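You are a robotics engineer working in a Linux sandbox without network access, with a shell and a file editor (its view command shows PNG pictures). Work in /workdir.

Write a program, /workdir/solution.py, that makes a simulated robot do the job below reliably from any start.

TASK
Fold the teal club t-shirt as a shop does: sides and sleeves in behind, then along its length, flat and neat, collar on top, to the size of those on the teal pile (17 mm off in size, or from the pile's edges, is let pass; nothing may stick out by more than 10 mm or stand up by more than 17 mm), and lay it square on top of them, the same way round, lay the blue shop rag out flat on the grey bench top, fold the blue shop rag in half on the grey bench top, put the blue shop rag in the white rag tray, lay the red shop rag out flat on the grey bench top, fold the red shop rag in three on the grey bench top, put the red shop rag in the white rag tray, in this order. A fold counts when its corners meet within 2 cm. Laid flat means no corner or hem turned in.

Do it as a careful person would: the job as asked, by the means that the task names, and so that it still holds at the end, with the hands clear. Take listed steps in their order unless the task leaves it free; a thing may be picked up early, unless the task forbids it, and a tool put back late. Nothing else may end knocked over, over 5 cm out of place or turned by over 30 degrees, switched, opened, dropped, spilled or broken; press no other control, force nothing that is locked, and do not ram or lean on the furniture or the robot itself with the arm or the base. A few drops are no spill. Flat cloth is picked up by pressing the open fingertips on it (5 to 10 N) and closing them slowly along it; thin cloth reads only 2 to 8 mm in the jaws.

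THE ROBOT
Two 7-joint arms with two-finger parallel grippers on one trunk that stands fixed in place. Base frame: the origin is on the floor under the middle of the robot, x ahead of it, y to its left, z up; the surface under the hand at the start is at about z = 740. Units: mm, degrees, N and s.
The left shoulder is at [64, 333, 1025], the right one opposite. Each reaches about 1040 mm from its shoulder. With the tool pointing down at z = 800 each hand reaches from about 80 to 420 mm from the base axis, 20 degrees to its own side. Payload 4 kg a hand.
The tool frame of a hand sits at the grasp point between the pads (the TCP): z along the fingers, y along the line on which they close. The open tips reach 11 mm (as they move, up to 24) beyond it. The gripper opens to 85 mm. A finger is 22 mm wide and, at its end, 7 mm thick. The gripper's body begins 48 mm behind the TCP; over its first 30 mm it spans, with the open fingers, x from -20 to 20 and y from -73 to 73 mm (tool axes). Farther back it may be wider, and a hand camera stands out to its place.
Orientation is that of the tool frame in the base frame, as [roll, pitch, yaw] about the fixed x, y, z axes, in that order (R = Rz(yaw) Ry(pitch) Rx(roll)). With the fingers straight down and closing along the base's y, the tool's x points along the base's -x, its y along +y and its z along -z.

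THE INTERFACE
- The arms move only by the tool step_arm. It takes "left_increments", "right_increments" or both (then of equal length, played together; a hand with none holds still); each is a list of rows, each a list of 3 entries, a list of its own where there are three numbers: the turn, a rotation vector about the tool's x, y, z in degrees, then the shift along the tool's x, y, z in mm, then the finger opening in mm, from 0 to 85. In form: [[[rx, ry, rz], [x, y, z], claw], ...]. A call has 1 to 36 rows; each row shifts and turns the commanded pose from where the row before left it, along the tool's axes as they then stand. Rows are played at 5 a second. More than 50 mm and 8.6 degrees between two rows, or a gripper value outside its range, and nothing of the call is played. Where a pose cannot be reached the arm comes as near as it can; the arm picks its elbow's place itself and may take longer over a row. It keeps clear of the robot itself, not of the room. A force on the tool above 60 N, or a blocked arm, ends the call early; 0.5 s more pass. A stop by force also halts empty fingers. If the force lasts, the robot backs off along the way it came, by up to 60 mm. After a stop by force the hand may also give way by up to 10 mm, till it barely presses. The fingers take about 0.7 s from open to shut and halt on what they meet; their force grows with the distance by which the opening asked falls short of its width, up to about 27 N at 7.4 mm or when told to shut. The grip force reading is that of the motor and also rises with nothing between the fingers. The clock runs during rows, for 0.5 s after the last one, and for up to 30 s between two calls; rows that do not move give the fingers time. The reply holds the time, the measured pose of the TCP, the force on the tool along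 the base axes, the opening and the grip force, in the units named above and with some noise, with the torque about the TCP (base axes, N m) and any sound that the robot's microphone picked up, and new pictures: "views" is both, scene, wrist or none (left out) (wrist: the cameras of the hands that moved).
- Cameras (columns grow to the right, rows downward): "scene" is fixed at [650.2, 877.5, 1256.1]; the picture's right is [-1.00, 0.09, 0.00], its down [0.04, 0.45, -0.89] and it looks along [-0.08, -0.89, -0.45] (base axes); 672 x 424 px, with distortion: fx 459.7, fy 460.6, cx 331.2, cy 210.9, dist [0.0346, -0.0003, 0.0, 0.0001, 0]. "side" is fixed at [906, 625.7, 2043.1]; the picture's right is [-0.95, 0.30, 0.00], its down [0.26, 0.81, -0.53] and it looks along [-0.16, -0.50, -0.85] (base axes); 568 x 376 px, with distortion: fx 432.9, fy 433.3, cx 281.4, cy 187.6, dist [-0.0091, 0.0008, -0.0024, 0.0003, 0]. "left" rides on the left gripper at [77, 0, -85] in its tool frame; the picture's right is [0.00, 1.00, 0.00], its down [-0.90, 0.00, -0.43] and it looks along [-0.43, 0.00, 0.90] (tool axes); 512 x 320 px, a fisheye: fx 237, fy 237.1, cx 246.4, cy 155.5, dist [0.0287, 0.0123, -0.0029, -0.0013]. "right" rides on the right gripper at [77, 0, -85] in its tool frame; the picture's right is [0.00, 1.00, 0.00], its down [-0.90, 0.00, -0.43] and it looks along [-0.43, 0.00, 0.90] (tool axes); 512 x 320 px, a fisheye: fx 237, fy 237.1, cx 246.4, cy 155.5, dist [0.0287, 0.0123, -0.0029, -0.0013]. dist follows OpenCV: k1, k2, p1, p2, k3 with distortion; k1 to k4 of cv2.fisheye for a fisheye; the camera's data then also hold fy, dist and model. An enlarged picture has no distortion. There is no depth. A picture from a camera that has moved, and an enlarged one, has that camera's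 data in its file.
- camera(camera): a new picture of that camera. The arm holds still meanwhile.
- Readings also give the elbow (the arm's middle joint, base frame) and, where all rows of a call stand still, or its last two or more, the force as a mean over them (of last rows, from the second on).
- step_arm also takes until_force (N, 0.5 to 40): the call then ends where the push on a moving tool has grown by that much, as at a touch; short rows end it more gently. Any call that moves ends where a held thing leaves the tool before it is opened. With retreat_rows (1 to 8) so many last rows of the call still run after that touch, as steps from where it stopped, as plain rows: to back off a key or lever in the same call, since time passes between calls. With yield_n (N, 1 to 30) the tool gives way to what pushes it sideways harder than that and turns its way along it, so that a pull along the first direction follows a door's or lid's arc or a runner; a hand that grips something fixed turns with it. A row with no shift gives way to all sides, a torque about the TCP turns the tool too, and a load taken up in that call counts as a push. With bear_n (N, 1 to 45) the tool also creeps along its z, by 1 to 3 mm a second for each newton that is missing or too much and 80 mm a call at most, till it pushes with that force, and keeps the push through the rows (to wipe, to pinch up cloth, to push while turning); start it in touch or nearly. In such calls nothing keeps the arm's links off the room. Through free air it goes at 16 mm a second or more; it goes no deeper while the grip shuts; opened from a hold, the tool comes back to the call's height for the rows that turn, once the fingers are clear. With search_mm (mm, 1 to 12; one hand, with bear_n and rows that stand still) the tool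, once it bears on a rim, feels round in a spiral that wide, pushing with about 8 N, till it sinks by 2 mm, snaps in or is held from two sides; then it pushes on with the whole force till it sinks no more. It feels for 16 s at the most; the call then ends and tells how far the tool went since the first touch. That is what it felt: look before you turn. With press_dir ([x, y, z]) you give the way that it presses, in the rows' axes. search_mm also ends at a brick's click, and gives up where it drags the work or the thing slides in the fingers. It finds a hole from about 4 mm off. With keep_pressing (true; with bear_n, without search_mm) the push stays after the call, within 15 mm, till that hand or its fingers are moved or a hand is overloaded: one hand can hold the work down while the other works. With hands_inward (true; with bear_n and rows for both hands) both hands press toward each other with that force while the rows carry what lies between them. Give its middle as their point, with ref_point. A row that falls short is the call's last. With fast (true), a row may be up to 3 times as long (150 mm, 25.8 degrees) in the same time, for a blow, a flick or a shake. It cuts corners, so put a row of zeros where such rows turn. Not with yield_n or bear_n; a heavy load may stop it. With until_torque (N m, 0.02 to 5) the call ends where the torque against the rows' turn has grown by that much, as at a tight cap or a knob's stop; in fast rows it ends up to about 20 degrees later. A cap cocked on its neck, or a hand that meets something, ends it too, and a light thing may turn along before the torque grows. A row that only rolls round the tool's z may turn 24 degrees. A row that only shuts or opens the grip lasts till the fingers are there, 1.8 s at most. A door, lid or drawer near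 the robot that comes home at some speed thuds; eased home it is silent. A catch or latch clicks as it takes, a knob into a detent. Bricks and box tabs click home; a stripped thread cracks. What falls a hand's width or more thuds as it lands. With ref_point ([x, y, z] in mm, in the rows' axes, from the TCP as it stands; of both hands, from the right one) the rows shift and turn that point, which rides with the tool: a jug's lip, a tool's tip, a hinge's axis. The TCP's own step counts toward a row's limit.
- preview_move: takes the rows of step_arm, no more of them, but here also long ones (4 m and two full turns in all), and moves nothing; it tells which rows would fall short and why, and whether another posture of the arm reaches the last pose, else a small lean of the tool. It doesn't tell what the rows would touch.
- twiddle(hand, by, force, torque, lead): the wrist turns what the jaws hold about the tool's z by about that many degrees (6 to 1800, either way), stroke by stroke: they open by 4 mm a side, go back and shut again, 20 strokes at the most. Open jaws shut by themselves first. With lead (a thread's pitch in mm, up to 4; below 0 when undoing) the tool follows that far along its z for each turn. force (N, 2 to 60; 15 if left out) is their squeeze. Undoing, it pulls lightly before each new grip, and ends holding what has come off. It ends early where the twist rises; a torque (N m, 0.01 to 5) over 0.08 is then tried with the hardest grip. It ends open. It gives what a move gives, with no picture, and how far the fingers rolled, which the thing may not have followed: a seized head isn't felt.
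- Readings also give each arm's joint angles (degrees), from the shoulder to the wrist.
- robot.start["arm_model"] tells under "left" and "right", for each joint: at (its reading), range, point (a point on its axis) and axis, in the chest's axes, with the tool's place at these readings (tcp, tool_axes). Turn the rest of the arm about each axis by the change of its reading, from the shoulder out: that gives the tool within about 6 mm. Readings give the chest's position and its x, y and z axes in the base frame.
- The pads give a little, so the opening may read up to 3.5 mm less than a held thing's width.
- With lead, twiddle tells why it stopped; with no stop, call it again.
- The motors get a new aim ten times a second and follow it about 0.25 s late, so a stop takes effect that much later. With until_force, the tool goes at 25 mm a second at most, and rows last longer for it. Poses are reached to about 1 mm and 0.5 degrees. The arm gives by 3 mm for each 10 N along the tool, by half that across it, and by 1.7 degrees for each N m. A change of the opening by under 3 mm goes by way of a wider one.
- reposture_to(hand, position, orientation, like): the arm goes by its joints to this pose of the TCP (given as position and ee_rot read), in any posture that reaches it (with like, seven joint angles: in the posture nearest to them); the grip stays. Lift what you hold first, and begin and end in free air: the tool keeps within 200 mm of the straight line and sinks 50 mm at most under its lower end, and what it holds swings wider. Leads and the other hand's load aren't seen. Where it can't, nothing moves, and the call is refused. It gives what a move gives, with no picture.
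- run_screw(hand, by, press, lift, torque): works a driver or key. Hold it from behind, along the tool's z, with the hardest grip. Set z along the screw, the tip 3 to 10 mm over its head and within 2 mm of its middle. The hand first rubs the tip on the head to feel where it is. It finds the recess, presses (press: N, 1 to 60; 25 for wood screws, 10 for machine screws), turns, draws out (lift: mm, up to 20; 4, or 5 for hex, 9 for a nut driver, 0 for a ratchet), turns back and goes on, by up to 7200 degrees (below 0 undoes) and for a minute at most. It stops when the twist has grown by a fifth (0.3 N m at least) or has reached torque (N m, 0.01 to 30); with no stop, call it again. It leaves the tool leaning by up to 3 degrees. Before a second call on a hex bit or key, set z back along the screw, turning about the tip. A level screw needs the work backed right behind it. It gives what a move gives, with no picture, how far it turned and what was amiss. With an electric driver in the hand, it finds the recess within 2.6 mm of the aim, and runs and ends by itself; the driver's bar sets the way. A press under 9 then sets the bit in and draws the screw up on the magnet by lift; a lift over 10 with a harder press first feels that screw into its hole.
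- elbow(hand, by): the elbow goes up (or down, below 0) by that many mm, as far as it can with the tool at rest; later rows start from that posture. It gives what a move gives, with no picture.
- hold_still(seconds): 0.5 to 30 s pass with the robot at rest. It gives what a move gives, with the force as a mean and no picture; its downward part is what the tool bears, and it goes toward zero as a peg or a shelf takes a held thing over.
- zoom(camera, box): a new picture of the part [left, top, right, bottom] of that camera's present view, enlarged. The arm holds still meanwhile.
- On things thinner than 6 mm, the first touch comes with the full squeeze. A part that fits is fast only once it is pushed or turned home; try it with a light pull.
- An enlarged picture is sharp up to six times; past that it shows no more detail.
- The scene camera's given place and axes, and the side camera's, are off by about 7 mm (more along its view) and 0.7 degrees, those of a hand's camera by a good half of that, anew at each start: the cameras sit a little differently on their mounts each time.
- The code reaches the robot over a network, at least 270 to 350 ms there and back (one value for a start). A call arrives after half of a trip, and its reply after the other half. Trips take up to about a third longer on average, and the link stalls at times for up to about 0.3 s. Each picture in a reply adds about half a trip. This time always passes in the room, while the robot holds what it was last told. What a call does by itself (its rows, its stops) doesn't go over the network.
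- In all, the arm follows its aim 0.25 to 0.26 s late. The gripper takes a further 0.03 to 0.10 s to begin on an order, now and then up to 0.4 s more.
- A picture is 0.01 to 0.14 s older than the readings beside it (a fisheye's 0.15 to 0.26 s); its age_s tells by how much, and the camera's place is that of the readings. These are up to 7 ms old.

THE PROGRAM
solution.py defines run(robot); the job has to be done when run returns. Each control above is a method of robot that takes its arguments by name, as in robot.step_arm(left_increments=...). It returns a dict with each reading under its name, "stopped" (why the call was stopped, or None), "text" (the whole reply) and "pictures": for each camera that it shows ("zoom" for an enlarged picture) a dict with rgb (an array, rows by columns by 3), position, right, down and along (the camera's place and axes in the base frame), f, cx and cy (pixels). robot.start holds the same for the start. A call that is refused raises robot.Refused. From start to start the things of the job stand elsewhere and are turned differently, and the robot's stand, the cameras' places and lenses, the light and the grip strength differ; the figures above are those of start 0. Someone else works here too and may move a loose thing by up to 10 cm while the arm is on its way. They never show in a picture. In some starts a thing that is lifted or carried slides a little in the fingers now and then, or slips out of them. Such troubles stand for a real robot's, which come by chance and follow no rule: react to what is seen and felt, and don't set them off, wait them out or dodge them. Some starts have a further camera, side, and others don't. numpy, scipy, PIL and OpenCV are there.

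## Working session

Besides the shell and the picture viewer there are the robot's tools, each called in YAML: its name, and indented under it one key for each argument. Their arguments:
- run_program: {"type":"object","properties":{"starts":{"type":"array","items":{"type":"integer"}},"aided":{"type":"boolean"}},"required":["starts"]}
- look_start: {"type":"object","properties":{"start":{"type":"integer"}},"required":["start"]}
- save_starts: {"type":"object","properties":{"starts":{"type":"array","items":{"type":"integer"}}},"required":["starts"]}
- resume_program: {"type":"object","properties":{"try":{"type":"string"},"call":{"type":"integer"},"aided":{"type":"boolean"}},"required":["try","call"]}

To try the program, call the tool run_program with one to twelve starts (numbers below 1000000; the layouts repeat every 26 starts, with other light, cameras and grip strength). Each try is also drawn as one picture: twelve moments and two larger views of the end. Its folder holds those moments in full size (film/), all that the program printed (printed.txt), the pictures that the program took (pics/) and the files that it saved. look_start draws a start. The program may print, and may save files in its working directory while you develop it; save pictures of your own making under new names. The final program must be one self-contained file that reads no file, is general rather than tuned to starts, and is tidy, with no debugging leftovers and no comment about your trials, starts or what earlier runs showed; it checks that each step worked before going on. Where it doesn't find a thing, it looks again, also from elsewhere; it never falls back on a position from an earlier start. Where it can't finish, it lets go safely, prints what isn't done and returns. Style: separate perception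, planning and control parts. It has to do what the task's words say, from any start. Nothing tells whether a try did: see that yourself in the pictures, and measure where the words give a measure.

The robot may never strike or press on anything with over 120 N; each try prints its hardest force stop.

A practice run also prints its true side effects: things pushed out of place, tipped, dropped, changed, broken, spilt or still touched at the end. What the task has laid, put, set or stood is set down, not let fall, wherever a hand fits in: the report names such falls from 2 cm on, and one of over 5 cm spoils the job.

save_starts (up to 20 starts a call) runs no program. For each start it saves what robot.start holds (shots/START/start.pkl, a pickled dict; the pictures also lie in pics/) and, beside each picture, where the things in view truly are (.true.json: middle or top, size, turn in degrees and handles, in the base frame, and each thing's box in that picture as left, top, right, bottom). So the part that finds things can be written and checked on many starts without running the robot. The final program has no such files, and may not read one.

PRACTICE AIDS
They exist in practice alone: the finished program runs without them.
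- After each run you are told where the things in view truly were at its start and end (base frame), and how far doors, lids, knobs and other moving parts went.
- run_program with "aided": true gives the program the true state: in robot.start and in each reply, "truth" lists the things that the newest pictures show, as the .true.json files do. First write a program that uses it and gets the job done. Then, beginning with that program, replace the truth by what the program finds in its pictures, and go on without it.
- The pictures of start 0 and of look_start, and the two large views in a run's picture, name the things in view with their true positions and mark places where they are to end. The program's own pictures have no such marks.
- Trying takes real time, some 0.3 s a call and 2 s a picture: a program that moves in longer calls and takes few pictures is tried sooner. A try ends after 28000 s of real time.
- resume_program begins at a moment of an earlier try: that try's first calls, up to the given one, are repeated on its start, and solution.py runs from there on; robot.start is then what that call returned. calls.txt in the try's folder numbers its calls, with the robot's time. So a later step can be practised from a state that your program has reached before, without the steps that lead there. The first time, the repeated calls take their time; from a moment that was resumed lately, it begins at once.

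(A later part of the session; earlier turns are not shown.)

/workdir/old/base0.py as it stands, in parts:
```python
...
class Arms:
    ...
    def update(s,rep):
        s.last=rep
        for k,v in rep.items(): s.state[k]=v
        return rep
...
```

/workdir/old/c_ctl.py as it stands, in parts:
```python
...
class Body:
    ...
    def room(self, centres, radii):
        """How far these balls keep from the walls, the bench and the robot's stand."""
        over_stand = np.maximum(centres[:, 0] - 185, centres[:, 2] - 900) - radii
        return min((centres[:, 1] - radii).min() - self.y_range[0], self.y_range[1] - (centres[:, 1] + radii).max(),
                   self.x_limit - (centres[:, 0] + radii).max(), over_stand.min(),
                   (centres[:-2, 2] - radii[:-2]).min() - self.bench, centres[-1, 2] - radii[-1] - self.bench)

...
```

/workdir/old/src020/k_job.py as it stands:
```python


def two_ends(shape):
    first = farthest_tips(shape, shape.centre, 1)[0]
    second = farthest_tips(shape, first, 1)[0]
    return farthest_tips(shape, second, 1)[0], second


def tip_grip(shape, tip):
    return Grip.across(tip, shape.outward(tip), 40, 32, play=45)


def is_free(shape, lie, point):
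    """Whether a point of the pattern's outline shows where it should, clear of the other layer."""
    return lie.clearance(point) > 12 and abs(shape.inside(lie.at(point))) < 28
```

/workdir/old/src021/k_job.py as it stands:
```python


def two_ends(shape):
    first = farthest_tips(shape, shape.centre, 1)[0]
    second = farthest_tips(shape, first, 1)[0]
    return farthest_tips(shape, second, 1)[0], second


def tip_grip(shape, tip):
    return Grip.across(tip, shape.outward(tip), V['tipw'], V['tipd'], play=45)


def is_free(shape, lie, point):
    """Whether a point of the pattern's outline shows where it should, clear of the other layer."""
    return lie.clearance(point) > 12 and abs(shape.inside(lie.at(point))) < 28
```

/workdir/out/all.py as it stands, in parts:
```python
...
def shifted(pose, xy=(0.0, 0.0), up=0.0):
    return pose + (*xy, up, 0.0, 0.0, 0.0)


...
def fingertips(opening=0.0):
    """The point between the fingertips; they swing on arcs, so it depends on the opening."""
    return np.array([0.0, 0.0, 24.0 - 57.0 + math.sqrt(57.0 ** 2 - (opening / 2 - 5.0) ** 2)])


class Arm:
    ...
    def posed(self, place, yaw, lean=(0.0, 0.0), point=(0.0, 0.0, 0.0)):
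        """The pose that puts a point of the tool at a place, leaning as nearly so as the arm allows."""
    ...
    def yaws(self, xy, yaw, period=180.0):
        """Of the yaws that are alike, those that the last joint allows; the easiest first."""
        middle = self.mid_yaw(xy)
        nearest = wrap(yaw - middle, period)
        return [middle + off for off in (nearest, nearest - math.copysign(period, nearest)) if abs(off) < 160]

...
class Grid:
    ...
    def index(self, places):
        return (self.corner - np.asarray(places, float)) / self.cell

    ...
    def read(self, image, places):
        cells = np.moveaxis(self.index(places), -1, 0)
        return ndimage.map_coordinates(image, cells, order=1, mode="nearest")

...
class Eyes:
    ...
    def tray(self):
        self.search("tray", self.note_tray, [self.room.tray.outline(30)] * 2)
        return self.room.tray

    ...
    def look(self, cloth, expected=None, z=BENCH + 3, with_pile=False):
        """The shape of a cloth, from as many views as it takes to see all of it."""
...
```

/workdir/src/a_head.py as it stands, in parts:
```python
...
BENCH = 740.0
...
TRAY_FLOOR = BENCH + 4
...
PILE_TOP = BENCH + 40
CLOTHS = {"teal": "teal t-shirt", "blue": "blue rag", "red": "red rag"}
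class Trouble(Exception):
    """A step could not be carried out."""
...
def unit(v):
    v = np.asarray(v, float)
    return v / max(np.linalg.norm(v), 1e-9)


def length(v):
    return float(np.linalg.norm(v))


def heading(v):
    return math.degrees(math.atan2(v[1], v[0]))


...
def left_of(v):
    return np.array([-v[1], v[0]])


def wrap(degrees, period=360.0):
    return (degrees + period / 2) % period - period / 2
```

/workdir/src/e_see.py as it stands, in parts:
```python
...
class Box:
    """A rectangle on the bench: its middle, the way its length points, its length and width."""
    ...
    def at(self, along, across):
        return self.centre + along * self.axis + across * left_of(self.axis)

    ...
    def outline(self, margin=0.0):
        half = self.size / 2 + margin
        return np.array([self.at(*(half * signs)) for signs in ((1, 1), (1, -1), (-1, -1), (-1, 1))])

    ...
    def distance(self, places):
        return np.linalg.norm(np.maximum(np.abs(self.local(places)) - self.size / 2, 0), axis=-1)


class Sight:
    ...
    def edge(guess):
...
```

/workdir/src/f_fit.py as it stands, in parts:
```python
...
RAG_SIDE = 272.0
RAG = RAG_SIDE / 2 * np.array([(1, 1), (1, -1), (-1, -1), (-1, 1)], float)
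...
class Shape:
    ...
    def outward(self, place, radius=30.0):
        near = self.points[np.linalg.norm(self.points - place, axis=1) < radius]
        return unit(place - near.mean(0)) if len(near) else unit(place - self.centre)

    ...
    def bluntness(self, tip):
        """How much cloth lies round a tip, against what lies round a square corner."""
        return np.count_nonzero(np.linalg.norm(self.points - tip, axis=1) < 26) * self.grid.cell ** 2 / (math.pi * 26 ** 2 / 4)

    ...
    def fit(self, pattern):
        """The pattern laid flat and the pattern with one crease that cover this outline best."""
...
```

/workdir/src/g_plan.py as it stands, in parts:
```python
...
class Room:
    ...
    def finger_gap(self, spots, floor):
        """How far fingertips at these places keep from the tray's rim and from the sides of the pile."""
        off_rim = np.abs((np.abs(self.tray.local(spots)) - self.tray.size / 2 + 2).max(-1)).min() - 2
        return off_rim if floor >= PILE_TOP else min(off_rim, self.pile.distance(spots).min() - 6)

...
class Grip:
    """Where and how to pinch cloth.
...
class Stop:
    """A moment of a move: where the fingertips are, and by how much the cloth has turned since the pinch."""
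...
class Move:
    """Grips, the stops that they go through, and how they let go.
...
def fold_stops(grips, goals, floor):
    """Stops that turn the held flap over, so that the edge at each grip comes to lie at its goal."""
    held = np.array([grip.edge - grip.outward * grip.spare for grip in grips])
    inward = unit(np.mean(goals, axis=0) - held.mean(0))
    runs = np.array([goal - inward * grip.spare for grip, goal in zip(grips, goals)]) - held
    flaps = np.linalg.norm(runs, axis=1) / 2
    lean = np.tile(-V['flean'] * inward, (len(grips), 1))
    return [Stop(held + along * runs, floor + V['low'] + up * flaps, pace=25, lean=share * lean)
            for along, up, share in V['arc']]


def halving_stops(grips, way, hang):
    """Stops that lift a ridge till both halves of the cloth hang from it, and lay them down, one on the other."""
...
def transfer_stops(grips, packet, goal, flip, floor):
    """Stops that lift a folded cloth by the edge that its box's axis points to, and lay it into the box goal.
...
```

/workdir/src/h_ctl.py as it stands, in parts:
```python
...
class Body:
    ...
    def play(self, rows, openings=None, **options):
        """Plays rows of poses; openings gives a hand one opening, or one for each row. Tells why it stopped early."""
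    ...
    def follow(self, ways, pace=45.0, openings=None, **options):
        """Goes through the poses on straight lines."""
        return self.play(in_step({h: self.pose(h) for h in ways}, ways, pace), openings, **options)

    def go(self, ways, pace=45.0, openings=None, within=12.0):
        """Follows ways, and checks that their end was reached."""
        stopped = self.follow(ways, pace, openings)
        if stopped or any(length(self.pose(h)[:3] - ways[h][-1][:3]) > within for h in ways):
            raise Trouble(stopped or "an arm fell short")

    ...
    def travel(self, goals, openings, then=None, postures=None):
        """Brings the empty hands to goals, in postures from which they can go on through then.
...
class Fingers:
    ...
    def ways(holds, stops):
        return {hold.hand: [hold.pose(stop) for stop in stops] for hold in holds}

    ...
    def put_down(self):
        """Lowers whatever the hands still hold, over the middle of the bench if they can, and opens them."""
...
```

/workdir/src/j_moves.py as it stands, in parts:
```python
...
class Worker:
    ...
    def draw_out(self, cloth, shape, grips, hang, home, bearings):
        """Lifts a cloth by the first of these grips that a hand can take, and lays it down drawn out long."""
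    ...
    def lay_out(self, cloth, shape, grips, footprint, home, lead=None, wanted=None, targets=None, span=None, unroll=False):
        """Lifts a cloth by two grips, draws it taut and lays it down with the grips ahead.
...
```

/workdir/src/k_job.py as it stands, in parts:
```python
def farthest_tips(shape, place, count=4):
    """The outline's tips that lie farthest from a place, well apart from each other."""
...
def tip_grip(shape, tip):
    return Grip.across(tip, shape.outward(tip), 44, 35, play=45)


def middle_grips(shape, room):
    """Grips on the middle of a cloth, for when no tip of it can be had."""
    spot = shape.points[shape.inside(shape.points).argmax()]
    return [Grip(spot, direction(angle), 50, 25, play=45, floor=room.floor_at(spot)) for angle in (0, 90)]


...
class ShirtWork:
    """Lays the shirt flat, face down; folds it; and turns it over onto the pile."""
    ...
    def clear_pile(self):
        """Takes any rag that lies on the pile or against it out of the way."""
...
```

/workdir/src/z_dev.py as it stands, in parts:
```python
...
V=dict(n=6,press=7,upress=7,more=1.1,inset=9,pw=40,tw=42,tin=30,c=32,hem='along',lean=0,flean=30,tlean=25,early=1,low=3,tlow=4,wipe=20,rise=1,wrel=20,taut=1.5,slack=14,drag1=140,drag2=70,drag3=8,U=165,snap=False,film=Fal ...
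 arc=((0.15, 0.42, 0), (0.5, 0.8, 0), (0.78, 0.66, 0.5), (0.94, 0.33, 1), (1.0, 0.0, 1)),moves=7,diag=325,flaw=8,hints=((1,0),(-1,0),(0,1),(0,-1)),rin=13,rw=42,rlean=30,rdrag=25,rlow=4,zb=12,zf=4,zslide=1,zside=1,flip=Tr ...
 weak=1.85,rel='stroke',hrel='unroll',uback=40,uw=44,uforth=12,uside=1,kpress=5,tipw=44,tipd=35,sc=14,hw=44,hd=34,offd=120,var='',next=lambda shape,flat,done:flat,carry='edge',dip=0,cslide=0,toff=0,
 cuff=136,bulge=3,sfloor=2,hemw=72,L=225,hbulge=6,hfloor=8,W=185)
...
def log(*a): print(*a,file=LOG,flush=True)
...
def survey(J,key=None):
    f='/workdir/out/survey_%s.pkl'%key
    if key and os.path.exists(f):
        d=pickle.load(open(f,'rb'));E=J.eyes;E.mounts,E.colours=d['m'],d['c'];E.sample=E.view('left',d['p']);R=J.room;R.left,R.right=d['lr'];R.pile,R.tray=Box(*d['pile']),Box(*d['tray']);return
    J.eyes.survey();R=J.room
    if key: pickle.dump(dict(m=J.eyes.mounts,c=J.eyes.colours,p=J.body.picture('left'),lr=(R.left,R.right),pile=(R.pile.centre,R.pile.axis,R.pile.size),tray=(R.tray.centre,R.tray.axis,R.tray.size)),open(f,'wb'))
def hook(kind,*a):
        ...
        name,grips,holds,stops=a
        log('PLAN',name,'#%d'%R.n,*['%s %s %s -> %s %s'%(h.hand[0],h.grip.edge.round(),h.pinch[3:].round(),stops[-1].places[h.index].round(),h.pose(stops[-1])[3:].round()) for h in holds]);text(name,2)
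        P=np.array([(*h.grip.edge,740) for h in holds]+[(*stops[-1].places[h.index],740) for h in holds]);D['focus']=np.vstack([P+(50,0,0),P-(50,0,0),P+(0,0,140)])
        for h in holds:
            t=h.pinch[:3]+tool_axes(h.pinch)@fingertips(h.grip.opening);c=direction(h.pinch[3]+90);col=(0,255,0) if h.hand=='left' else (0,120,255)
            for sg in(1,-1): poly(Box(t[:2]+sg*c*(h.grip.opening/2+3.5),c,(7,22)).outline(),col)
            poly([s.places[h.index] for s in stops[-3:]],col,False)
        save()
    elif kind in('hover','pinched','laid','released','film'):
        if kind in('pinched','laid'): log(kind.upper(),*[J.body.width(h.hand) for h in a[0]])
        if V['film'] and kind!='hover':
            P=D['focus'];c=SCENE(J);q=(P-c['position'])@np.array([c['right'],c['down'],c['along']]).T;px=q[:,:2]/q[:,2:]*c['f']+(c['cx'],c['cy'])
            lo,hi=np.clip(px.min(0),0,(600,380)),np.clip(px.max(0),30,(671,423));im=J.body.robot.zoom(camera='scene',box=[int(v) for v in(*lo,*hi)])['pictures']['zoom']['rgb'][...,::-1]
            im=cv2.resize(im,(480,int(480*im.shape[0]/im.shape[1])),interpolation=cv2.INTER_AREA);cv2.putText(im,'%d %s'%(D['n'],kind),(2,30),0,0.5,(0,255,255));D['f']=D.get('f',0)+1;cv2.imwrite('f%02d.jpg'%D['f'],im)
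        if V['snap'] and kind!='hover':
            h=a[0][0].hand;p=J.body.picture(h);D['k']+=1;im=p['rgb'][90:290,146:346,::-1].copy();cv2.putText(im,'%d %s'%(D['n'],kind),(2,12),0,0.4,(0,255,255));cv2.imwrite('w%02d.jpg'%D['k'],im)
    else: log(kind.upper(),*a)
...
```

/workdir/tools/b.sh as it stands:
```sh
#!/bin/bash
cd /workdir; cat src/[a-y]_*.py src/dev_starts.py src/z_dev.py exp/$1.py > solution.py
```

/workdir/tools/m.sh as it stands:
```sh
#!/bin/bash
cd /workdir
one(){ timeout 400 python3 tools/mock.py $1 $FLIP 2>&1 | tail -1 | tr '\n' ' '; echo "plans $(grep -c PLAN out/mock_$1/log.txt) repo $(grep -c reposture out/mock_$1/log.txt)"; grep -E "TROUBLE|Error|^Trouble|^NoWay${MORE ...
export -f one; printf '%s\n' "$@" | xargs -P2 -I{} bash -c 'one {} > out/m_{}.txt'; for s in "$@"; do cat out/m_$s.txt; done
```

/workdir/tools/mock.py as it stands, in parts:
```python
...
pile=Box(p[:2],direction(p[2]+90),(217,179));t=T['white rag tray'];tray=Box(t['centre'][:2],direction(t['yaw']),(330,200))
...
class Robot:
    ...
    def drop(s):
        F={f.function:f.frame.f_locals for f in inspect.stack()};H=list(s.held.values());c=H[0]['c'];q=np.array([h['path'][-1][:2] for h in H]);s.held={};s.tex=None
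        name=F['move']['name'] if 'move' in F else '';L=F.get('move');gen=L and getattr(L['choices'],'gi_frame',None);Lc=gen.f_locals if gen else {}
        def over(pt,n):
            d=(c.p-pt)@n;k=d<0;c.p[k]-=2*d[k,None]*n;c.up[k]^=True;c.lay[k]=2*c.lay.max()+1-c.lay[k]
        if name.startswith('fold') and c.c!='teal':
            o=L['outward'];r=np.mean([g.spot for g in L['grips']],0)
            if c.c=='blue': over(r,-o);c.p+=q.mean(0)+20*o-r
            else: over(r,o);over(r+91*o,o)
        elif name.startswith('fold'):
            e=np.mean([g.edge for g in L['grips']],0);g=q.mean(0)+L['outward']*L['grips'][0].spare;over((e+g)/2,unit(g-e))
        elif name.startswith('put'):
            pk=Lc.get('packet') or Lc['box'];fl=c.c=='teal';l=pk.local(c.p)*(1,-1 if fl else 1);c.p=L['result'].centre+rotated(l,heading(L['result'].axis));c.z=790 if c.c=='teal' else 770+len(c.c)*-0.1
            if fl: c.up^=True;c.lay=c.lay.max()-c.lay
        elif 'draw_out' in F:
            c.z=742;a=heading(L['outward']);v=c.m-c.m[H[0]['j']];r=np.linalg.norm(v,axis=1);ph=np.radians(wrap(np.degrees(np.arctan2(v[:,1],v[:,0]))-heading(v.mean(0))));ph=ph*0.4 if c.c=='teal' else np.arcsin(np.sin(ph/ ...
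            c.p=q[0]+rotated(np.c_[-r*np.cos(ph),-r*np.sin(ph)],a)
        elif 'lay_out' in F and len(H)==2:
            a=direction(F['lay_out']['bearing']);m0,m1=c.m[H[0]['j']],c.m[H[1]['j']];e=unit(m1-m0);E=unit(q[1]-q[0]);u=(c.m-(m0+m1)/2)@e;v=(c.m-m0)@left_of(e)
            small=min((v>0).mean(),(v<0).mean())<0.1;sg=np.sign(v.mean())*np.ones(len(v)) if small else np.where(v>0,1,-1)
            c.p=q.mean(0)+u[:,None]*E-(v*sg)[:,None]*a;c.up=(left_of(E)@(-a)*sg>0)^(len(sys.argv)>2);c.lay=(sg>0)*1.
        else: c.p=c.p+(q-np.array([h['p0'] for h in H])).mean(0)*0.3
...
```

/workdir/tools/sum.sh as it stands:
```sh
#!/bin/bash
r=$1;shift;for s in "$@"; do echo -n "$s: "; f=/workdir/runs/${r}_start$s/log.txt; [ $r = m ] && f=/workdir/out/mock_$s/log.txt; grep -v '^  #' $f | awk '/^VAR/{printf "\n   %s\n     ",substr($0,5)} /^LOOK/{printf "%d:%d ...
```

```bash
cd /workdir
python3 - <<'E'
p='src/g_plan.py';s=open(p).read()
s=s.replace('''        return off_rim if floor >= PILE_TOP else min(off_rim, self.pile.distance(spots).min() - 6)''','''        return math.inf if floor >= PILE_TOP else min(off_rim, self.pile.distance(spots).min() - 6)''')
s=s.replace('''    return [Stop(held + along * runs, floor + V['low'] + up * flaps, pace=25, lean=share * lean)
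            for along, up, share in V['arc']]''','''    return [Stop(held + along * runs, floor + 3 + up * flaps, pace=25, lean=share * lean)
            for along, up, share in V['arc']]''')
open(p,'w').write(s)
p='src/z_dev.py';s=open(p).read()
a=s.index('V=dict(');b=s.index('NAMES=')
s=s[:a]+'''V=dict(n=6,press=7,flean=30,tlean=25,early=1,tlow=4,wipe=20,rise=1,wrel=20,taut=1.5,slack=14,drag1=140,drag2=70,drag3=8,U=165,snap=False,film=False,
 arc=((0.15, 0.42, 0), (0.5, 0.8, 0), (0.78, 0.66, 0.5), (0.94, 0.33, 1), (1.0, 0.0, 1)),moves=9,hints=((1,0),(-1,0),(0,1),(0,-1)),rin=13,rw=42,rlean=30,rdrag=25,rlow=4,zb=0,zf=4,zslide=1,cw=44,cd=34,cs=85,back=8,cforth=2,cunroll=True,
 weak=1.85,uback=10,uforth=12,kpress=5,tip='across',tipw=44,tipd=35,sc=14,hw=44,hd=34,offd=120,var='',dip=0,cslide=0,
 cuff=136,hemd=415,bulge=3,sfloor=2,sw=36,sd=28,swipe=20,hemw=72,L=225,hbulge=6,hfloor=8,mw=40,md=32,mwipe=20,W=185,first=5,pw=50,pd=40,ps=62,pback=8,pfloor=2,pwipe=35,sflat=0.95,lw=40,ld=32,sunroll=True)
'''+s[b:]
s=s.replace("    elif kind in('hover','pinched'","    elif kind in V: V[kind](*a) if callable(V[kind]) else log(kind.upper(),*a)\n    elif kind=='strip': pass\n    elif kind in('hover','pinched'")
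s=s.replace("    elif kind in V: V[kind](*a) if callable(V[kind]) else log(kind.upper(),*a)\n","    elif callable(V.get(kind)): V[kind](*a)\n")
open(p,'w').write(s)
E
cat > src/l_rags.py <<'E'


def showing_hems(shape):
    """The pairs of square corners that are the two ends of one hem; the clearest first."""
    found = []
    for a, b in itertools.combinations(shape.corners(), 2):
        line, span = unit(b.tip - a.tip), length(b.tip - a.tip)
        out = left_of(line) * np.sign(left_of(line) @ a.outward)
        askew = max(abs(wrap(heading(a.outward) - heading(out - line))), abs(wrap(heading(b.outward) - heading(out + line))))
        if RAG_SIDE - 40 < span < RAG_SIDE + 16 and askew < 24 and max(a.flaw, b.flaw) < 24:
            found.append((a.flaw + b.flaw + 0.5 * askew + 0.4 * abs(span - RAG_SIDE) + 0.1 * abs(wrap(heading(out), 180)), a, b, out))
    return [entry[1:] for entry in sorted(found, key=lambda entry: entry[0])]


def rag_tip_grip(shape, tip):
    out = shape.outward(tip)
    if V['tip'] == 'pleat':
        return Grip(tip - V['tipd'] * out, out, V['tipw'], V['tipd'] - 10, play=30)
    return Grip.across(tip, out, V['tipw'], V['tipd'], play=45)


def corner_grip(shape, corner, out):
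    """A grip near a square corner, on the side that faces out."""
    toward = min(corner.ways, key=lambda way: abs(way @ out))
    return Grip.across(shape.edge(corner.tip + V['sc'] * toward, out, 15), out, V['hw'], V['hd'], play=20)


def hem_grip(shape, corner, side, distance):
    """A grip on one of a corner's sides."""
    way = corner.ways[side]
    out = left_of(way) * np.sign(left_of(way) @ corner.outward)
    return Grip.across(shape.edge(corner.tip + distance * way, out, 20), out, V['hw'], V['hd'], play=30)


def rag_corners(shape, lie):
    return np.array([shape.tip(lie.at(point), lie.way(point, point), 40) for point in RAG])


def lies_flat(shape):
    """Whether the rag shows at its full size, with four sharp corners."""
    if shape.area < 0.85 * RAG_SIDE ** 2:
        return False
    lie = shape.fit(RAG)[0]
    corners = rag_corners(shape, lie)
    sides = np.linalg.norm(corners - np.roll(corners, 1, 0), axis=1)
    hook('flaws', round(lie.score, 3), sides, [round(shape.bluntness(corner), 2) for corner in corners])
    return (lie.score > 0.94 and shape.area > V['farea'] and sides.min() > RAG_SIDE - 18
            and max(shape.bluntness(corner) for corner in corners) < V['blunt'])


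class RagWork:
    """Lays a rag flat, folds it and puts it in the tray."""

    HOME = np.array([530.0, 20.0])

    def __init__(self, worker, cloth, layers):
        self.worker, self.eyes, self.room = worker, worker.eyes, worker.room
        self.cloth, self.layers, self.name = cloth, layers, CLOTHS[cloth]

    def flatten(self):
        expected, done = None, []
        for _ in range(V['moves']):
            shape = self.eyes.look(self.cloth, expected)
            hook('corners', shape)
            if lies_flat(shape):
                hook('flat', True)
                return shape
            try:
                expected, move = self.open(shape, done)
            except Trouble as trouble:
                hook('trouble', trouble)
                self.worker.fingers.put_down()
                expected, move = None, ("slip", None)
            done.append(move)
        raise Trouble(f"the {self.name} does not come to lie flat")

    def open(self, shape, done):
        """One move toward having the rag flat; done holds the moves so far: their kind and the place held."""
        worker, kinds = self.worker, [move[0] for move in done]
        stuck = kinds[-1:] == ["hem"] and shape.area < 45000
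        footprint = RAG - (RAG_SIDE / 2 - 20, 0)
        for a, b, out in [] if stuck else showing_hems(shape)[:2]:
            with contextlib.suppress(NoWay):
                hook('kind', 'hem', V['var'])
                return worker.lay_out(self.cloth, shape, [corner_grip(shape, c, out) for c in (a, b)], footprint, self.HOME, out, unroll=True), ("hem", None)
        sides = [(corner, side) for corner in shape.corners() if corner.flaw < 14 for side in (0, 1)]
        sides.sort(key=lambda entry: 3 * entry[0].flaw - entry[0].runs[entry[1]])
        for corner, side in sides[:3] if shape.area > 45000 and kinds[-2:] != ["part"] * 2 else []:
            if corner.runs[side] > 146 + V['sc']:
                far = hem_grip(shape, corner, side, min(corner.runs[side] - 16, 264 - V['sc']))
                with contextlib.suppress(NoWay):
                    hook('kind', 'part', V['var'])
                    return worker.lay_out(self.cloth, shape, [corner_grip(shape, corner, far.outward), far], footprint, self.HOME, far.outward, unroll=True), ("part", None)
        for corner, side in sides[:4] if kinds[-1:] != ["slant"] else []:
            tip = farthest_tips(shape, corner.tip, 1)[0]
            if corner.runs[side] > 80 and length(tip - corner.tip) > 300:
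                grips = [hem_grip(shape, corner, side, min(corner.runs[side] - 20, V['offd'])), rag_tip_grip(shape, tip)]
                with contextlib.suppress(NoWay):
                    hook('kind', 'slant', corner.runs[side])
                    return worker.lay_out(self.cloth, shape, grips, np.array([(15.0, 170), (15, -170), (-90, -200), (-230, 0), (-90, 200)]), self.HOME), ("slant", None)
        held = done[-1][1] if kinds[-1:] == ["draw"] else None
        tips = farthest_tips(shape, shape.centre if held is None else held)
        if held is None:
            tips = [corner.tip for corner in shape.corners() if corner.flaw < 10 and min(corner.runs) < 180] + tips
        hook('kind', 'draw')
        expected, place = worker.draw_out(self.cloth, shape, [rag_tip_grip(shape, tip) for tip in tips] + middle_grips(shape, self.room), 370,
                                          self.HOME, (90, 270, 75, 105, 255, 285, 60, 120, 240, 300))
        return expected, ("draw", place)

    def ways_to_fold(self, shape):
        space = self.room.space(self.cloth)
        for hint in V['hints']:
            box = shape.box(hint)
            sides = left_of(box.axis), -left_of(box.axis)
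            along = box.size[0] * (0.5 - 1 / self.layers)
            spots = [shape.edge(box.at(along, 0) + side * box.size[1] / 2, side, 25) - V['rin'] * side for side in sides]
            if self.layers == 2:
                grips = [Grip(spot, box.axis, V['rw'], V['rw'] / 2, play=10) for spot in spots]
                stops = halving_stops(grips, -box.axis, RAG_SIDE / 2 - grips[0].spare)
            else:
                grips = [Grip(spot, box.axis, V['rw'], V['rw'] / 2, play=10, slide=V['zslide']) for spot in spots]
                run = box.size[0] * 2 / 3 - V['zb'] - (1 - V['zslide']) * grips[0].spare
                stops = fold_stops(grips, [spot - run * box.axis for spot in spots], BENCH + V['zf'])
            if space(stops[-1].places - 30 * box.axis).min() > 5:
                yield Move(grips, stops, -box.axis, V['wipe'], result=-box.axis)

    def fold(self, shape):
        """Folds the flat rag; gives its shape and its box, whose axis points to the fold that was held."""
        way = self.worker.move(f"fold the {self.name}", self.ways_to_fold(shape))
        shape = self.eyes.look(self.cloth, z=BENCH + 5)
        box = shape.box(way)
        hook('box', box)
        return shape, box

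    def ways_to_tray(self, shape, box, tray):
        if self.layers == 3:
            box = Box(box.centre, -box.axis, box.size)
        floor = TRAY_FLOOR + V['rfloor'] * (self.layers == 3)
        for across in (V['cs'], 68):
            for way in sorted((left_of(tray.axis), -left_of(tray.axis)), key=lambda way: -way @ box.axis):
                goal = Box(tray.centre - V['back'] * way, way, box.size)
                grips = [Grip.across(shape.edge(box.at(box.size[0] / 2, sign * across), box.axis, 25), box.axis, V['cw'], V['cd'], play=15,
                                     dip=V['dip'], slide=V['cslide']) for sign in (1, -1)]
                yield Move(grips, transfer_stops(grips, box, goal, False, floor), way, V['cforth'], V['cunroll'], goal)

    def put_away(self, shape, box):
        goal = self.worker.move(f"put the {self.name} in the tray", self.ways_to_tray(shape, box, self.eyes.tray()))
        shape = self.eyes.look(self.cloth, goal.outline(), z=TRAY_FLOOR + 4)
        box = shape.box(goal.axis * (-1 if self.layers == 3 else 1))
        hook('box', box)
        return shape, box
E
sed -i "s/ weak=1.85,/ farea=71000,blunt=1.5,rfloor=5,weak=1.85,/" src/z_dev.py
cat > exp/e19.py <<'E'
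def pat(J,spots,force,floor=BENCH+30):
    B=J.body
    for p in spots:
        h='left' if p[1]>0 else 'right';arm=B.arms[h];yaw=arm.yaws(p,0)[0]
        pose=arm.posed((*p,floor+12),yaw,point=fingertips(20))
        if length(B.pose(h)[:3]-pose[:3])<160: B.go({h:[pose]})
        else: B.travel({h:pose},{h:20})
        B.play({h:[shifted(pose,(0.3*(k%2),0),-min(k+1,3)*5) for k in range(8)]},bear_n=force)
        B.follow({h:[shifted(B.pose(h),up=35)]})
def main(J,start):
    J.eyes.survey()
    k=[0,1,2,3,5,7,8,9,11,14,15,19].index(start) if start is not None else 0
    V.update([dict(),dict(swipe=45,mwipe=40),dict(sw=44,sd=34,swipe=45,mw=44,md=36,mwipe=40),dict(sw=40,sd=24,swipe=38,md=28,mwipe=35)][k%4])
    V.update([dict(tlean=25),dict(tlean=0,pw=44,pd=34),dict(tlean=35,pw=44,pd=30,ps=66)][k%3])
    V['sunroll']=k%2==0
    S=ShirtWork(J)
    try:
        S.clear_pile();shape,lie=S.flatten();shape,box=S.fold(shape,lie);V['wrel']=30;shape,box=S.put_away(shape,box)
    except Trouble as e:
        log('TROUBLE',e);J.fingers.put_down();sh=J.eyes.look('teal')
        try: J.draw_out('teal',sh,[tip_grip(sh,t) for t in farthest_tips(sh,sh.centre)],400,np.array([900.,30.]),(90,270));J.eyes.look('teal',np.array([[750,-200],[950,200],[750,200.]]))
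        except Trouble as e: log('TROUBLE',e);J.fingers.put_down()
    V['wrel']=20
    G=[dict(var='V1',tip='pleat',tipw=50,tipd=55,sc=42,hw=44,hd=34),dict(var='V2',tip='across',tipw=44,tipd=35,sc=14,hw=60,hd=52),dict(var='V3',tip='across',tipw=70,tipd=62,sc=55,hw=48,hd=38),dict(var='V4',tip='across',tipw=44,tipd=35,sc=14,hw=44,hd=34)]
    A={0.8:V['arc'],1.0:((0.15,0.5,0),(0.5,1.0,0),(0.78,0.8,0.5),(0.94,0.38,1),(1.0,0.0,1))}
    for c,n in(('blue',2),('red',3)):
        V.update(G[(k+2*(n-2))%4],moves=7);W=RagWork(J,c,n)
        if n==3: V.update([dict(cw=44,cd=34,cunroll=True),dict(cw=44,cd=34,cunroll=False,cforth=10),dict(cw=50,cd=42,cunroll=True,dip=4)][k%3],zb=(0,-10)[k%2],arc=A[(0.8,1.0)[k//2%2]],back=0)
        else: V.update([dict(cw=44,cd=34),dict(cw=36,cd=24,dip=3,cslide=1)][k//4%2])
        log('VAR',c,*['%s=%s'%(a,V[a]) for a in('var','zb','cw','cd','cunroll','dip')],V['arc'][1][1])
        try:
            try: shape=W.flatten()
            except Trouble as e:
                log('TROUBLE',e);J.fingers.put_down();shape=J.eyes.look(c)
                if shape.area<64000: return
            shape,box=W.fold(shape);W.put_away(shape,box)
        except Trouble as e: log('TROUBLE',e);J.fingers.put_down();return
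        V.update(dip=0,cslide=0)
    J.eyes.look('blue',J.room.tray.outline(),z=TRAY_FLOOR+4)
E
python3 - <<'E'
p='/workdir/tools/mock.py';s=open(p).read()
a=s.index("        name=F['move']['name']");b=s.index("        def over(")
s=s[:a]+"        name=F['move']['name'] if 'move' in F else '';M=F['let_go']['move'] if 'let_go' in F else None;L=M and dict(outward=M.ways[0],grips=M.grips,result=M.result)\n        if M is None: F={}\n"+s[b:]
s=s.replace("pk=Lc.get('packet') or Lc['box'];","pk=F['put_away'].get('packet') or F['put_away']['box'];pk=Box(pk.centre,pk.axis*(-1 if c.c=='red' else 1),pk.size);")
open(p,'w').write(s)
E
tools/b.sh e19; time tools/m.sh 0 8
```

```text
start 0 sim 598 s, real 69 s plans 19 repo 9
start 8 sim 646 s, real 50 s plans 21 repo 9
real	1m9.401s
user	1m56.031s
sys	0m3.343s
```

```bash
cd /workdir; tools/sum.sh m 0 8; grep -E 'LIES|BOX|CREASE|PLAN' out/mock_8/log.txt | cut -c1-330 | head -18; time tools/m.sh 1 2 3 5 7 9 11 14 15 19; tools/sum.sh m 1 2 3 5 7 9 11 14 15 19 | grep -v zb=
```

```text
0: 1:25 draw 2:57 lay 3:98 lay 4:127 lay 5:143 fold 6:111 fold 7:75 fold 8:39 put 9:40 
   blue var=V1 zb=0 cw=44 cd=34 cunroll=True dip=0 0.8
     10:13 draw 11:16 draw 12:27 slant 13:52 hem-V1 14:74 FLAT fold 15:37 put 16:41 
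   red var=V3 zb=0 cw=44 cd=34 cunroll=True dip=0 0.8
     17:13 draw 18:26 slant 19:50 hem-V3 20:74 FLAT fold 21:25 put 22:27 23:8 
8: 1:13 draw 2:32 3:25 draw 4:57 lay 5:98 lay 6:127 lay 7:127 lay 8:143 fold 9:111 fold 10:76 fold 11:39 put 12:41 
   blue var=V3 zb=0 cw=36 cd=24 cunroll=True dip=3 0.8
     13:32 draw 14:32 slant 15:46 hem-V3 16:74 FLAT fold 17:37 put 18:41 
   red var=V1 zb=0 cw=44 cd=34 cunroll=True dip=0 1.0
     19:13 draw 20:16 draw 21:28 slant 22:52 hem-V1 23:73 FLAT fold 24:24 put 25:27 26:8 
PLAN draw the blue rag out #12 l [716. 492.] [269.  -0.   0.] -> [800. 680.] [269.  19.   9.]
LIES [(np.float64(452.0), [440.0, 60.0], 0), (np.float64(inf), [460.0, -20.0], 15), (np.float64(inf), [480.0, 100.0], 0), (np.float64(inf), [500.0, 40.0], 0), (np.float64(inf), [460.0, 160.0], -15), (np.float64(inf), [400.0, 260.0], -45), (np.float64(inf), [380.0, 40.0], 30), (np.float64(inf), [480.0, -80.0], 30), (np.float64(in
PLAN draw the teal t-shirt out #22 r [328. 187.] [234.   0.  -0.] -> [580. 280.] [234.  12.  14.]
PLAN lay the teal t-shirt out #30 l [579. 279.] [186.   0.  -0.] -> [400. 203.] [195.   0.   0.] r [ 632. -205.] [192.  -0.   0.] -> [ 520. -243.] [201.   0.   0.]
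PLAN lay the teal t-shirt out #39 r [742.  39.] [150.  26. -15.] -> [710. 280.] [201.  24.  23.] l [473. 231.] [169.  -0.   0.] -> [410. 200.] [219.   0. -25.]
PLAN lay the teal t-shirt out #53 l [710. 278.] [171.  -0.   0.] -> [521. 215.] [246.   0.   0.] r [401. 194.] [220.   0.  -0.] -> [521. -95.] [295.   0.   0.]
PLAN lay the teal t-shirt out #63 l [870. 243.] [139.  23. -20.] -> [851. 207.] [135.  18.  -3.] r [894. -69.] [229.  29.  34.] -> [851. -87.] [225.  20.   6.]
PLAN fold the first side #75 l [563. 291.] [179.  -0.   0.] -> [561.  54.] [179.   0.   5.] r [842. 218.] [204.  41.  19.] -> [841. 121.] [204.  24.  44.]
CREASE [94.5 94.5 95.5 93.5 93.5 94.5 94.5 94.5 94.5 93.5 93.5 93.5]
PLAN fold the second side #82 r [ 559. -171.] [179.  15.  -0.] -> [562.  91.] [179.  -0.  -5.] l [838. -98.] [179.  45.  -1.] -> [839.  11.] [179.  16. -37.]
BOX [641.2  64.9] 179.3 [427.5 180.8]
PLAN fold the hem up #89 r [855. -10.] [244.  20.  41.] -> [492.  -5.] [244.  30.  -0.] l [855. 134.] [114.  12. -27.] -> [496. 139.] [114.  30. -45.]
BOX [543.9  67.1] 179.1 [229.  178.8]
PLAN put the t-shirt on the pile #99 l [660. 127.] [269.  -0.   0.] -> [393. 539.] [270.  25.   0.] r [658.   3.] [89.  0.  0.] -> [393. 415.] [90. 30. 11.]
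BOX [474.9 477. ] -0.3 [233.8 182. ] [ 9.9 -0. ] -0.26140076658148814
PLAN draw the blue rag out #112 l [796. 327.] [178.  15.  -0.] -> [ 540. -160.] [178.   0.   0.]
PLAN lay the blue rag out #119 l [465. 121.] [223.   0.  -0.] -> [640. 145.] [208.   0.   0.] r [ 540. -158.] [179.   0.   0.] -> [ 640. -105.] [164.   0.   0.]
PLAN lay the blue rag out #128 l [524. 167.] [245.   0.  -0.] -> [420. 200.] [270.   0.   0.] r [457.  21.] [65.  0.  0.] -> [420.  40.] [90.  0.  0.]
start 1 sim 643 s, real 47 s plans 21 repo 6
start 2 sim 676 s, real 58 s plans 22 repo 10
TROUBLE the t-shirt does not come to lie flat
start 3 sim 668 s, real 45 s plans 21 repo 12
start 5 sim 653 s, real 42 s plans 21 repo 6
start 7 sim 656 s, real 56 s plans 21 repo 6
TROUBLE the t-shirt does not come to lie flat
start 9 sim 592 s, real 50 s plans 19 repo 8
start 11 sim 101 s, real 49 s plans 3 repo 0
TROUBLE no camera can be brought there
Trouble: no camera can be brought there
    log('TROUBLE',e);J.fingers.put_down();sh=J.eyes.look('teal')
Trouble: no camera can be brought there
start 14 sim 644 s, real 60 s plans 21 repo 2
TROUBLE the t-shirt does not come to lie flat
start 15 sim 673 s, real 58 s plans 22 repo 8
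start 19 sim 626 s, real 53 s plans 23 repo 2
TROUBLE the t-shirt does not come to lie flat
1: 1:13 draw 2:32 3:25 draw 4:57 lay 5:97 draw 6:57 lay 7:98 lay 8:127 lay 9:143 fold 10:111 fold 11:76 fold 12:39 put 13:40 
     14:32 draw 15:35 slant 16:52 hem-V2 17:74 FLAT fold 18:37 put 19:41 
     20:13 draw 21:32 slant 22:51 hem-V4 23:74 FLAT fold 24:25 put 25:27 26:9 
2: 1:13 draw 2:32 3:25 draw 4:57 lay 5:97 lay 6:127 draw 7:57 lay 8:99 lay 9:127 draw 10:57 lay 11:98 lay ![the t-shirt does not come to lie flat] 12:127 draw 13:57 
     14:32 draw 15:33 slant 16:49 hem-V3 17:74 FLAT fold 18:37 put 19:41 
     20:13 draw 21:16 draw 22:28 slant 23:56 hem-V1 24:74 FLAT fold 25:25 put 26:27 27:8 
3: 1:13 draw 2:32 3:25 draw 4:57 lay 5:98 lay 6:127 lay 7:123 lay 8:127 lay 9:143 fold 10:111 fold 11:76 fold 12:39 put 13:40 
     14:32 draw 15:35 slant 16:53 hem-V4 17:74 FLAT fold 18:37 put 19:41 
     20:13 draw 21:32 slant 22:50 hem-V2 23:73 FLAT fold 24:24 put 25:27 26:8 
5: 1:13 draw 2:32 3:25 draw 4:57 lay 5:97 lay 6:127 lay 7:143 lay 8:127 lay 9:143 fold 10:111 fold 11:76 fold 12:39 put 13:40 
     14:32 draw 15:28 slant 16:45 hem-V1 17:74 FLAT fold 18:37 put 19:41 
     20:13 draw 21:26 slant 22:49 hem-V3 23:74 FLAT fold 24:25 put 25:27 26:9 
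7: 1:13 draw 2:32 3:25 draw 4:57 lay 5:96 lay 6:127 lay 7:122 lay 8:122 lay 9:143 lay 10:127 lay 11:127 lay ![the t-shirt does not come to lie flat] 12:143 draw 13:57 
     14:32 draw 15:35 slant 16:48 hem-V2 17:74 FLAT fold 18:37 put 19:41 
     20:13 draw 21:32 slant 22:51 hem-V4 23:73 FLAT fold 24:24 put 25:27 26:8 
9: 1:25 draw 2:57 lay 3:97 lay 4:127 lay 5:127 lay 6:143 fold 7:112 fold 8:76 fold 9:39 put 10:40 
     11:13 draw 12:32 slant 13:49 hem-V4 14:74 FLAT fold 15:37 put 16:41 
     17:13 draw 18:32 slant 19:47 hem-V2 20:74 FLAT fold 21:25 put 22:27 23:8 
11: 1:13 draw 2:32 3:25 draw 4:57 lay ![no camera can be brought there] CRASH CRASH 
14: 1:13 draw 2:32 3:25 draw 4:57 lay 5:97 lay 6:127 lay 7:143 lay 8:127 lay 9:143 lay 10:127 lay 11:143 lay ![the t-shirt does not come to lie flat] 12:127 draw 13:57 
     14:32 draw 15:35 slant 16:48 hem-V2 17:74 FLAT fold 18:37 put 19:42 
     20:13 draw 21:32 slant 22:51 hem-V4 23:73 FLAT fold 24:25 put 25:27 26:8 
15: 1:13 draw 2:32 3:25 draw 4:57 lay 5:97 draw 6:57 lay 7:98 lay 8:127 lay 9:143 fold 10:111 fold 11:76 fold 12:39 put 13:40 
     14:32 draw 15:32 slant 16:48 hem-V3 17:74 FLAT fold 18:37 put 19:41 
     20:13 draw 21:16 draw 22:27 slant 23:45 hem-V1 24:74 FLAT fold 25:25 put 26:27 27:8 
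19: 1:13 draw 2:32 3:25 draw 4:57 lay 5:98 lay 6:127 lay 7:127 lay 8:143 lay 9:127 lay 10:126 lay 11:143 lay ![the t-shirt does not come to lie flat] 12:127 draw 13:57 
     14:32 draw 15:35 slant 16:51 hem-V4 17:73 FLAT fold 18:37 put 19:42 
     20:13 draw draw draw 21:32 slant 22:51 hem-V2 23:74 FLAT fold 24:25 put 25:27 26:8 
real	4m27.163s
user	8m17.127s
sys	0m15.989s
```

```bash
cd /workdir; sed -i "s/hook('lies', .*/hook('lies', *['%.0f:%d,%d,%d' % (cost, *lie.origin, lie.angle) for cost, lie in found])/" src/k_job.py; for s in 2 7 14 19; do echo == $s; grep -E 'LIES' out/mock_$s/log.txt | sed 's/np.float64//g; s/\.0//g' | cut -c1-600;  grep -E 'FIT|PLAN.*(lay|draw) the teal' out/mock_$s/log.txt | sed 's/ the teal t-shirt out//' | cut -c1-200 | head -18; done; tail -22 out/mock_11/log.txt | head -12 | cut -c1-220
```

```text
== 2
LIES [((inf), [360, -20], 15), ((360), [360, 80], 0), ((inf), [320, 40], 15), ((222), [340, 140], -30), ((405), [400, 20], 0), ((212), [280, 140], -15), ((inf), [400, -60], 30), ((inf), [300, -20], 30), ((inf), [360, -100], 45), ((inf), [280, 80], 15), ((439), [420, 80], 0), ((inf), [380, 180], -45), ((inf), [420, -120], 45), ((inf), [400, 140], -15), ((210), [320, 200], -30)]
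FIT flat 0.384 creased 0.500 True
PLAN draw #24 r [332. 164.] [233.   0.  -0.] -> [580. 280.] [233.  12.  14.]
FIT flat 0.478 creased 0.687 True
PLAN lay #32 l [580. 280.] [182.   0.  -0.] -> [680. 249.] [176.   0.   0.] r [ 631. -202.] [190.  -0.   0.] -> [ 680. -209.] [184.   0.   0.]
FIT flat 0.692 creased 0.991 True
PLAN lay #41 l [611. 260.] [205.   0.  -0.] -> [ 630. -120.] [141.   0. -25.] r [395.  10.] [254.   0.  -0.] -> [330. -40.] [190.   0.   0.]
FIT flat 0.878 creased 0.984 False
PLAN draw #52 r [ 725. -112.] [239.  -0.   0.] -> [580. 280.] [239.  12.  14.]
FIT flat 0.478 creased 0.682 False
PLAN lay #60 l [580. 279.] [176.  -0.   0.] -> [680. 258.] [170.   0.   0.] r [ 632. -221.] [188.  -0.   0.] -> [ 680. -218.] [182.   0.   0.]
FIT flat 0.698 creased 0.985 True
PLAN lay #69 r [392.  -5.] [255.   0.  -0.] -> [330. -40.] [189.   0.   0.] l [601. 250.] [207.   0.  -0.] -> [ 630. -120.] [141.   0. -25.]
FIT flat 0.881 creased 0.985 False
PLAN draw #80 r [249.  21.] [267.   0.  -0.] -> [580. 280.] [267.  12.  14.]
FIT flat 0.513 creased 0.679 False
PLAN lay #88 l [581. 279.] [178.  -0.   0.] -> [680. 258.] [184.   0.   0.] r [ 526. -220.] [170.   0.   0.] -> [ 680. -218.] [176.   0.   0.]
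FIT flat 0.692 creased 0.992 False
PLAN lay #97 l [603. 250.] [206.   0.  -0.] -> [467. 294.] [216.   0.   0.] r [393.  -6.] [255.   0.  -0.] -> [312.  25.] [264.   0.   0.]
== 7
LIES [((199), [340, -80], 30), ((227), [340, -20], 15), ((321), [360, 40], 0), ((195), [300, 20], 15), ((inf), [380, -120], 45), ((224), [320, 120], -15), ((inf), [280, -40], 30), ((inf), [400, -60], 30), ((393), [400, 0], 0)]
FIT flat 0.382 creased 0.501 True
PLAN draw #22 r [343. 142.] [231.   0.  -0.] -> [580. 280.] [231.  12.  14.]
FIT flat 0.483 creased 0.687 True
PLAN lay #30 l [573. 278.] [200.   0.  -0.] -> [660. 250.] [193.   0.   0.] r [ 632. -204.] [190.  -0.   0.] -> [ 660. -210.] [184.   0.   0.]
FIT flat 0.688 creased 0.991 True
PLAN lay #39 l [591. 259.] [205.   0.  -0.] -> [ 630. -140.] [141.   0. -25.] r [376.   8.] [254.   0.  -0.] -> [330. -60.] [189.   0.   0.]
FIT flat 0.884 creased 0.884 False
PLAN lay #52 l [325. -58.] [141.   0.   0.] -> [338. 191.] [81.  0.  0.] r [ 634. -141.] [189.  -0.   0.] -> [ 418. -109.] [129.   0.   0.]
FIT flat 0.852 creased 0.849 False
PLAN lay #63 l [338. 192.] [81.  0.  0.] -> [338. 191.] [81.  0.  0.] r [ 418. -108.] [129.   0.   0.] -> [ 418. -109.] [129.   0.   0.]
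FIT flat 0.848 creased 0.988 False
PLAN lay #74 l [690. 261.] [146.  -0.   0.] -> [659. 268.] [150.   0.   0.] r [749. -48.] [236.   8.  12.] -> [735. -16.] [240.   8.   4.]
FIT flat 0.990 creased 0.988 False
PLAN lay #85 l [304. 189.] [81.  0.  0.] -> [338. 191.] [81.  0.  0.] r [ 392. -130.] [130.   0.   0.] -> [ 418. -109.] [129.   0.   0.]
FIT flat 0.881 creased 0.881 False
PLAN lay #96 l [337. 197.] [81.  0.  0.] -> [338. 191.] [81.  0.  0.] r [ 419. -114.] [129.   0.   0.] -> [ 418. -109.] [129.   0.   0.]
FIT flat 0.879 creased 0.987 False
PLAN lay #107 l [703. 262.] [145.  -0.   0.] -> [659. 268.] [150.   0.   0.] r [760. -47.] [235.   9.  12.] -> [735. -16.] [240.   8.   4.]
== 14
LIES [((inf), [440, 260], -30), ((inf), [540, 120], 0), ((inf), [600, 260], -60), ((inf), [680, 240], -75), ((inf), [680, 300], -75), ((inf), [520, 60], 15), ((inf), [460, 40], 45), ((inf), [500, 160], 0), ((inf), [380, 260], -30), ((inf), [440, 320], -45), ((inf), [560, -40], 60), ((inf), [620, -80], 60), ((inf), [400, 100], 30), ((inf), [560, 20], 0), ((inf), [680, -100], 75), ((inf), [500, 240], -45), ((inf), [520, 0], 60), ((inf), [560, 300], -60), ((inf), [540, -20], 30), ((inf), [400, 40], 45), ((inf), [520, 220], -15), ((inf), [320, 260], -30), ((inf), [360, 200], -15), ((inf), [460, 80
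FIT flat 0.376 creased 0.505 True
PLAN draw #22 l [491.  -2.] [206.  -0.   0.] -> [ 720. -200.] [206.  21. -17.]
FIT flat 0.459 creased 0.689 True
PLAN lay #30 r [ 719. -200.] [191.  -0.   0.] -> [ 635. -140.] [212.   0.   0.] l [645. 282.] [186.   0.  -0.] -> [405. 260.] [207.   0.   0.]
FIT flat 0.657 creased 0.991 False
PLAN lay #39 l [762. 214.] [284.   0.  -0.] -> [850. -60.] [189.  30. -15.] r [ 703. -111.] [236.  -0.   0.] -> [550.  20.] [141.   0.  25.]
FIT flat 0.881 creased 0.883 False
PLAN lay #50 l [546.  22.] [141.   0.   0.] -> [578. 354.] [36.  0.  0.] r [857. -62.] [189.  30.   5.] -> [422.  86.] [85.  0.  0.]
FIT flat 0.991 creased 0.991 False
PLAN lay #63 l [583. 364.] [216.   0.  -0.] -> [578. 354.] [216.   0.   0.] r [420.  77.] [265.   0.  -0.] -> [422.  86.] [264.   0.   0.]
FIT flat 0.881 creased 0.884 False
PLAN lay #76 l [580. 360.] [216.   0.  -0.] -> [578. 354.] [216.   0.   0.] r [421.  82.] [264.   0.  -0.] -> [422.  86.] [264.   0.   0.]
FIT flat 0.991 creased 0.991 False
PLAN lay #87 l [582. 363.] [216.   0.  -0.] -> [578. 354.] [216.   0.   0.] r [418.  77.] [264.   0.  -0.] -> [422.  86.] [264.   0.   0.]
FIT flat 0.881 creased 0.882 False
PLAN lay #100 l [579. 357.] [216.   0.  -0.] -> [578. 354.] [216.   0.   0.] r [419.  80.] [264.   0.  -0.] -> [422.  86.] [264.   0.   0.]
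FIT flat 0.991 creased 0.992 False
PLAN lay #111 l [583. 363.] [216.   0.  -0.] -> [578. 354.] [216.   0.   0.] r [418.  77.] [264.   0.  -0.] -> [422.  86.] [264.   0.   0.]
== 19
LIES [((inf), [440, 80], 0), ((inf), [460, 140], -15), ((inf), [480, 40], 0), ((inf), [460, -20], 15), ((inf), [440, 200], -15), ((inf), [400, 280], -45), ((inf), [500, 100], -15), ((inf), [500, 180], -15), ((inf), [480, 280], -60), ((inf), [500, -60], 15), ((inf), [380, 60], 30), ((inf), [540, 20], 0), ((inf), [500, -120], 30), ((inf), [460, -40], 45), ((inf), [540, 260], -60), ((inf), [420, 20], 45), ((inf), [580, 220], -75), ((inf), [520, -60], 45), ((inf), [540, -160], 45), ((inf), [560, 320], -75), ((inf), [600, 280], -75), ((inf), [560, -100], 60), ((inf), [520, 40], -30), ((inf), [640, 
FIT flat 0.388 creased 0.501 True
PLAN draw #22 r [308. 170.] [233.   0.  -0.] -> [580. 280.] [233.  12.  14.]
FIT flat 0.484 creased 0.685 True
PLAN lay #30 l [580. 279.] [182.   0.  -0.] -> [401. 202.] [191.   0.   0.] r [ 631. -204.] [190.  -0.   0.] -> [ 519. -242.] [199.   0.   0.]
FIT flat 0.660 creased 0.986 False
PLAN lay #39 r [740.  42.] [151.  26. -15.] -> [730. 280.] [201.  27.  24.] l [471. 232.] [169.  -0.   0.] -> [430. 200.] [219.   0. -25.]
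FIT flat 0.882 creased 0.881 False
PLAN lay #50 l [733. 281.] [171.  -0.   0.] -> [500. 255.] [246.   0.   0.] r [423. 198.] [219.   0.  -0.] -> [500. -55.] [294.   0.   0.]
FIT flat 0.883 creased 0.984 False
PLAN lay #59 l [845. 282.] [139.  11. -10.] -> [804. 104.] [89. 11. -3.] r [869. -32.] [229.  20.  23.] -> [ 596. -104.] [179.   0.   0.]
FIT flat 0.992 creased 0.994 False
PLAN lay #72 l [562. 372.] [201.   0.  -0.] -> [500. 255.] [246.   0.   0.] r [328. 139.] [249.   0.  -0.] -> [500. -55.] [294.   0.   0.]
FIT flat 0.884 creased 0.883 False
PLAN lay #81 l [500. 259.] [246.   0.  -0.] -> [500. 255.] [246.   0.   0.] r [500. -61.] [294.   0.   0.] -> [500. -55.] [294.   0.   0.]
FIT flat 0.881 creased 0.981 False
PLAN lay #90 l [870. 227.] [130.  19. -23.] -> [804. 104.] [89. 11. -3.] r [844. -84.] [220.  23.  19.] -> [ 596. -104.] [179.   0.   0.]
FIT flat 0.994 creased 0.993 False
PLAN lay #103 l [561. 373.] [201.   0.  -0.] -> [500. 255.] [246.   0.   0.] r [326. 140.] [249.   0.  -0.] -> [500. -55.] [294.   0.   0.]
    hand, view = self.glance(areas.pop(0) if outline is None else outline)
                 ~~~~~~~~~~~^^^^^^^^^^^^^^^^^^^^^^^^^^^^^^^^^^^^^^^^^^^^^^
  File "/workdir/solution.py", line 1470, in glance
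    raise Trouble("no camera can be brought there")
Trouble: no camera can be brought there

During handling of the above exception, another exception occurred:

Traceback (most recent call last):
  File "/workdir/solution.py", line 2119, in run
    try: main(D['J'],D['start'])
         ~~~~^^^^^^^^^^^^^^^^^^^
```

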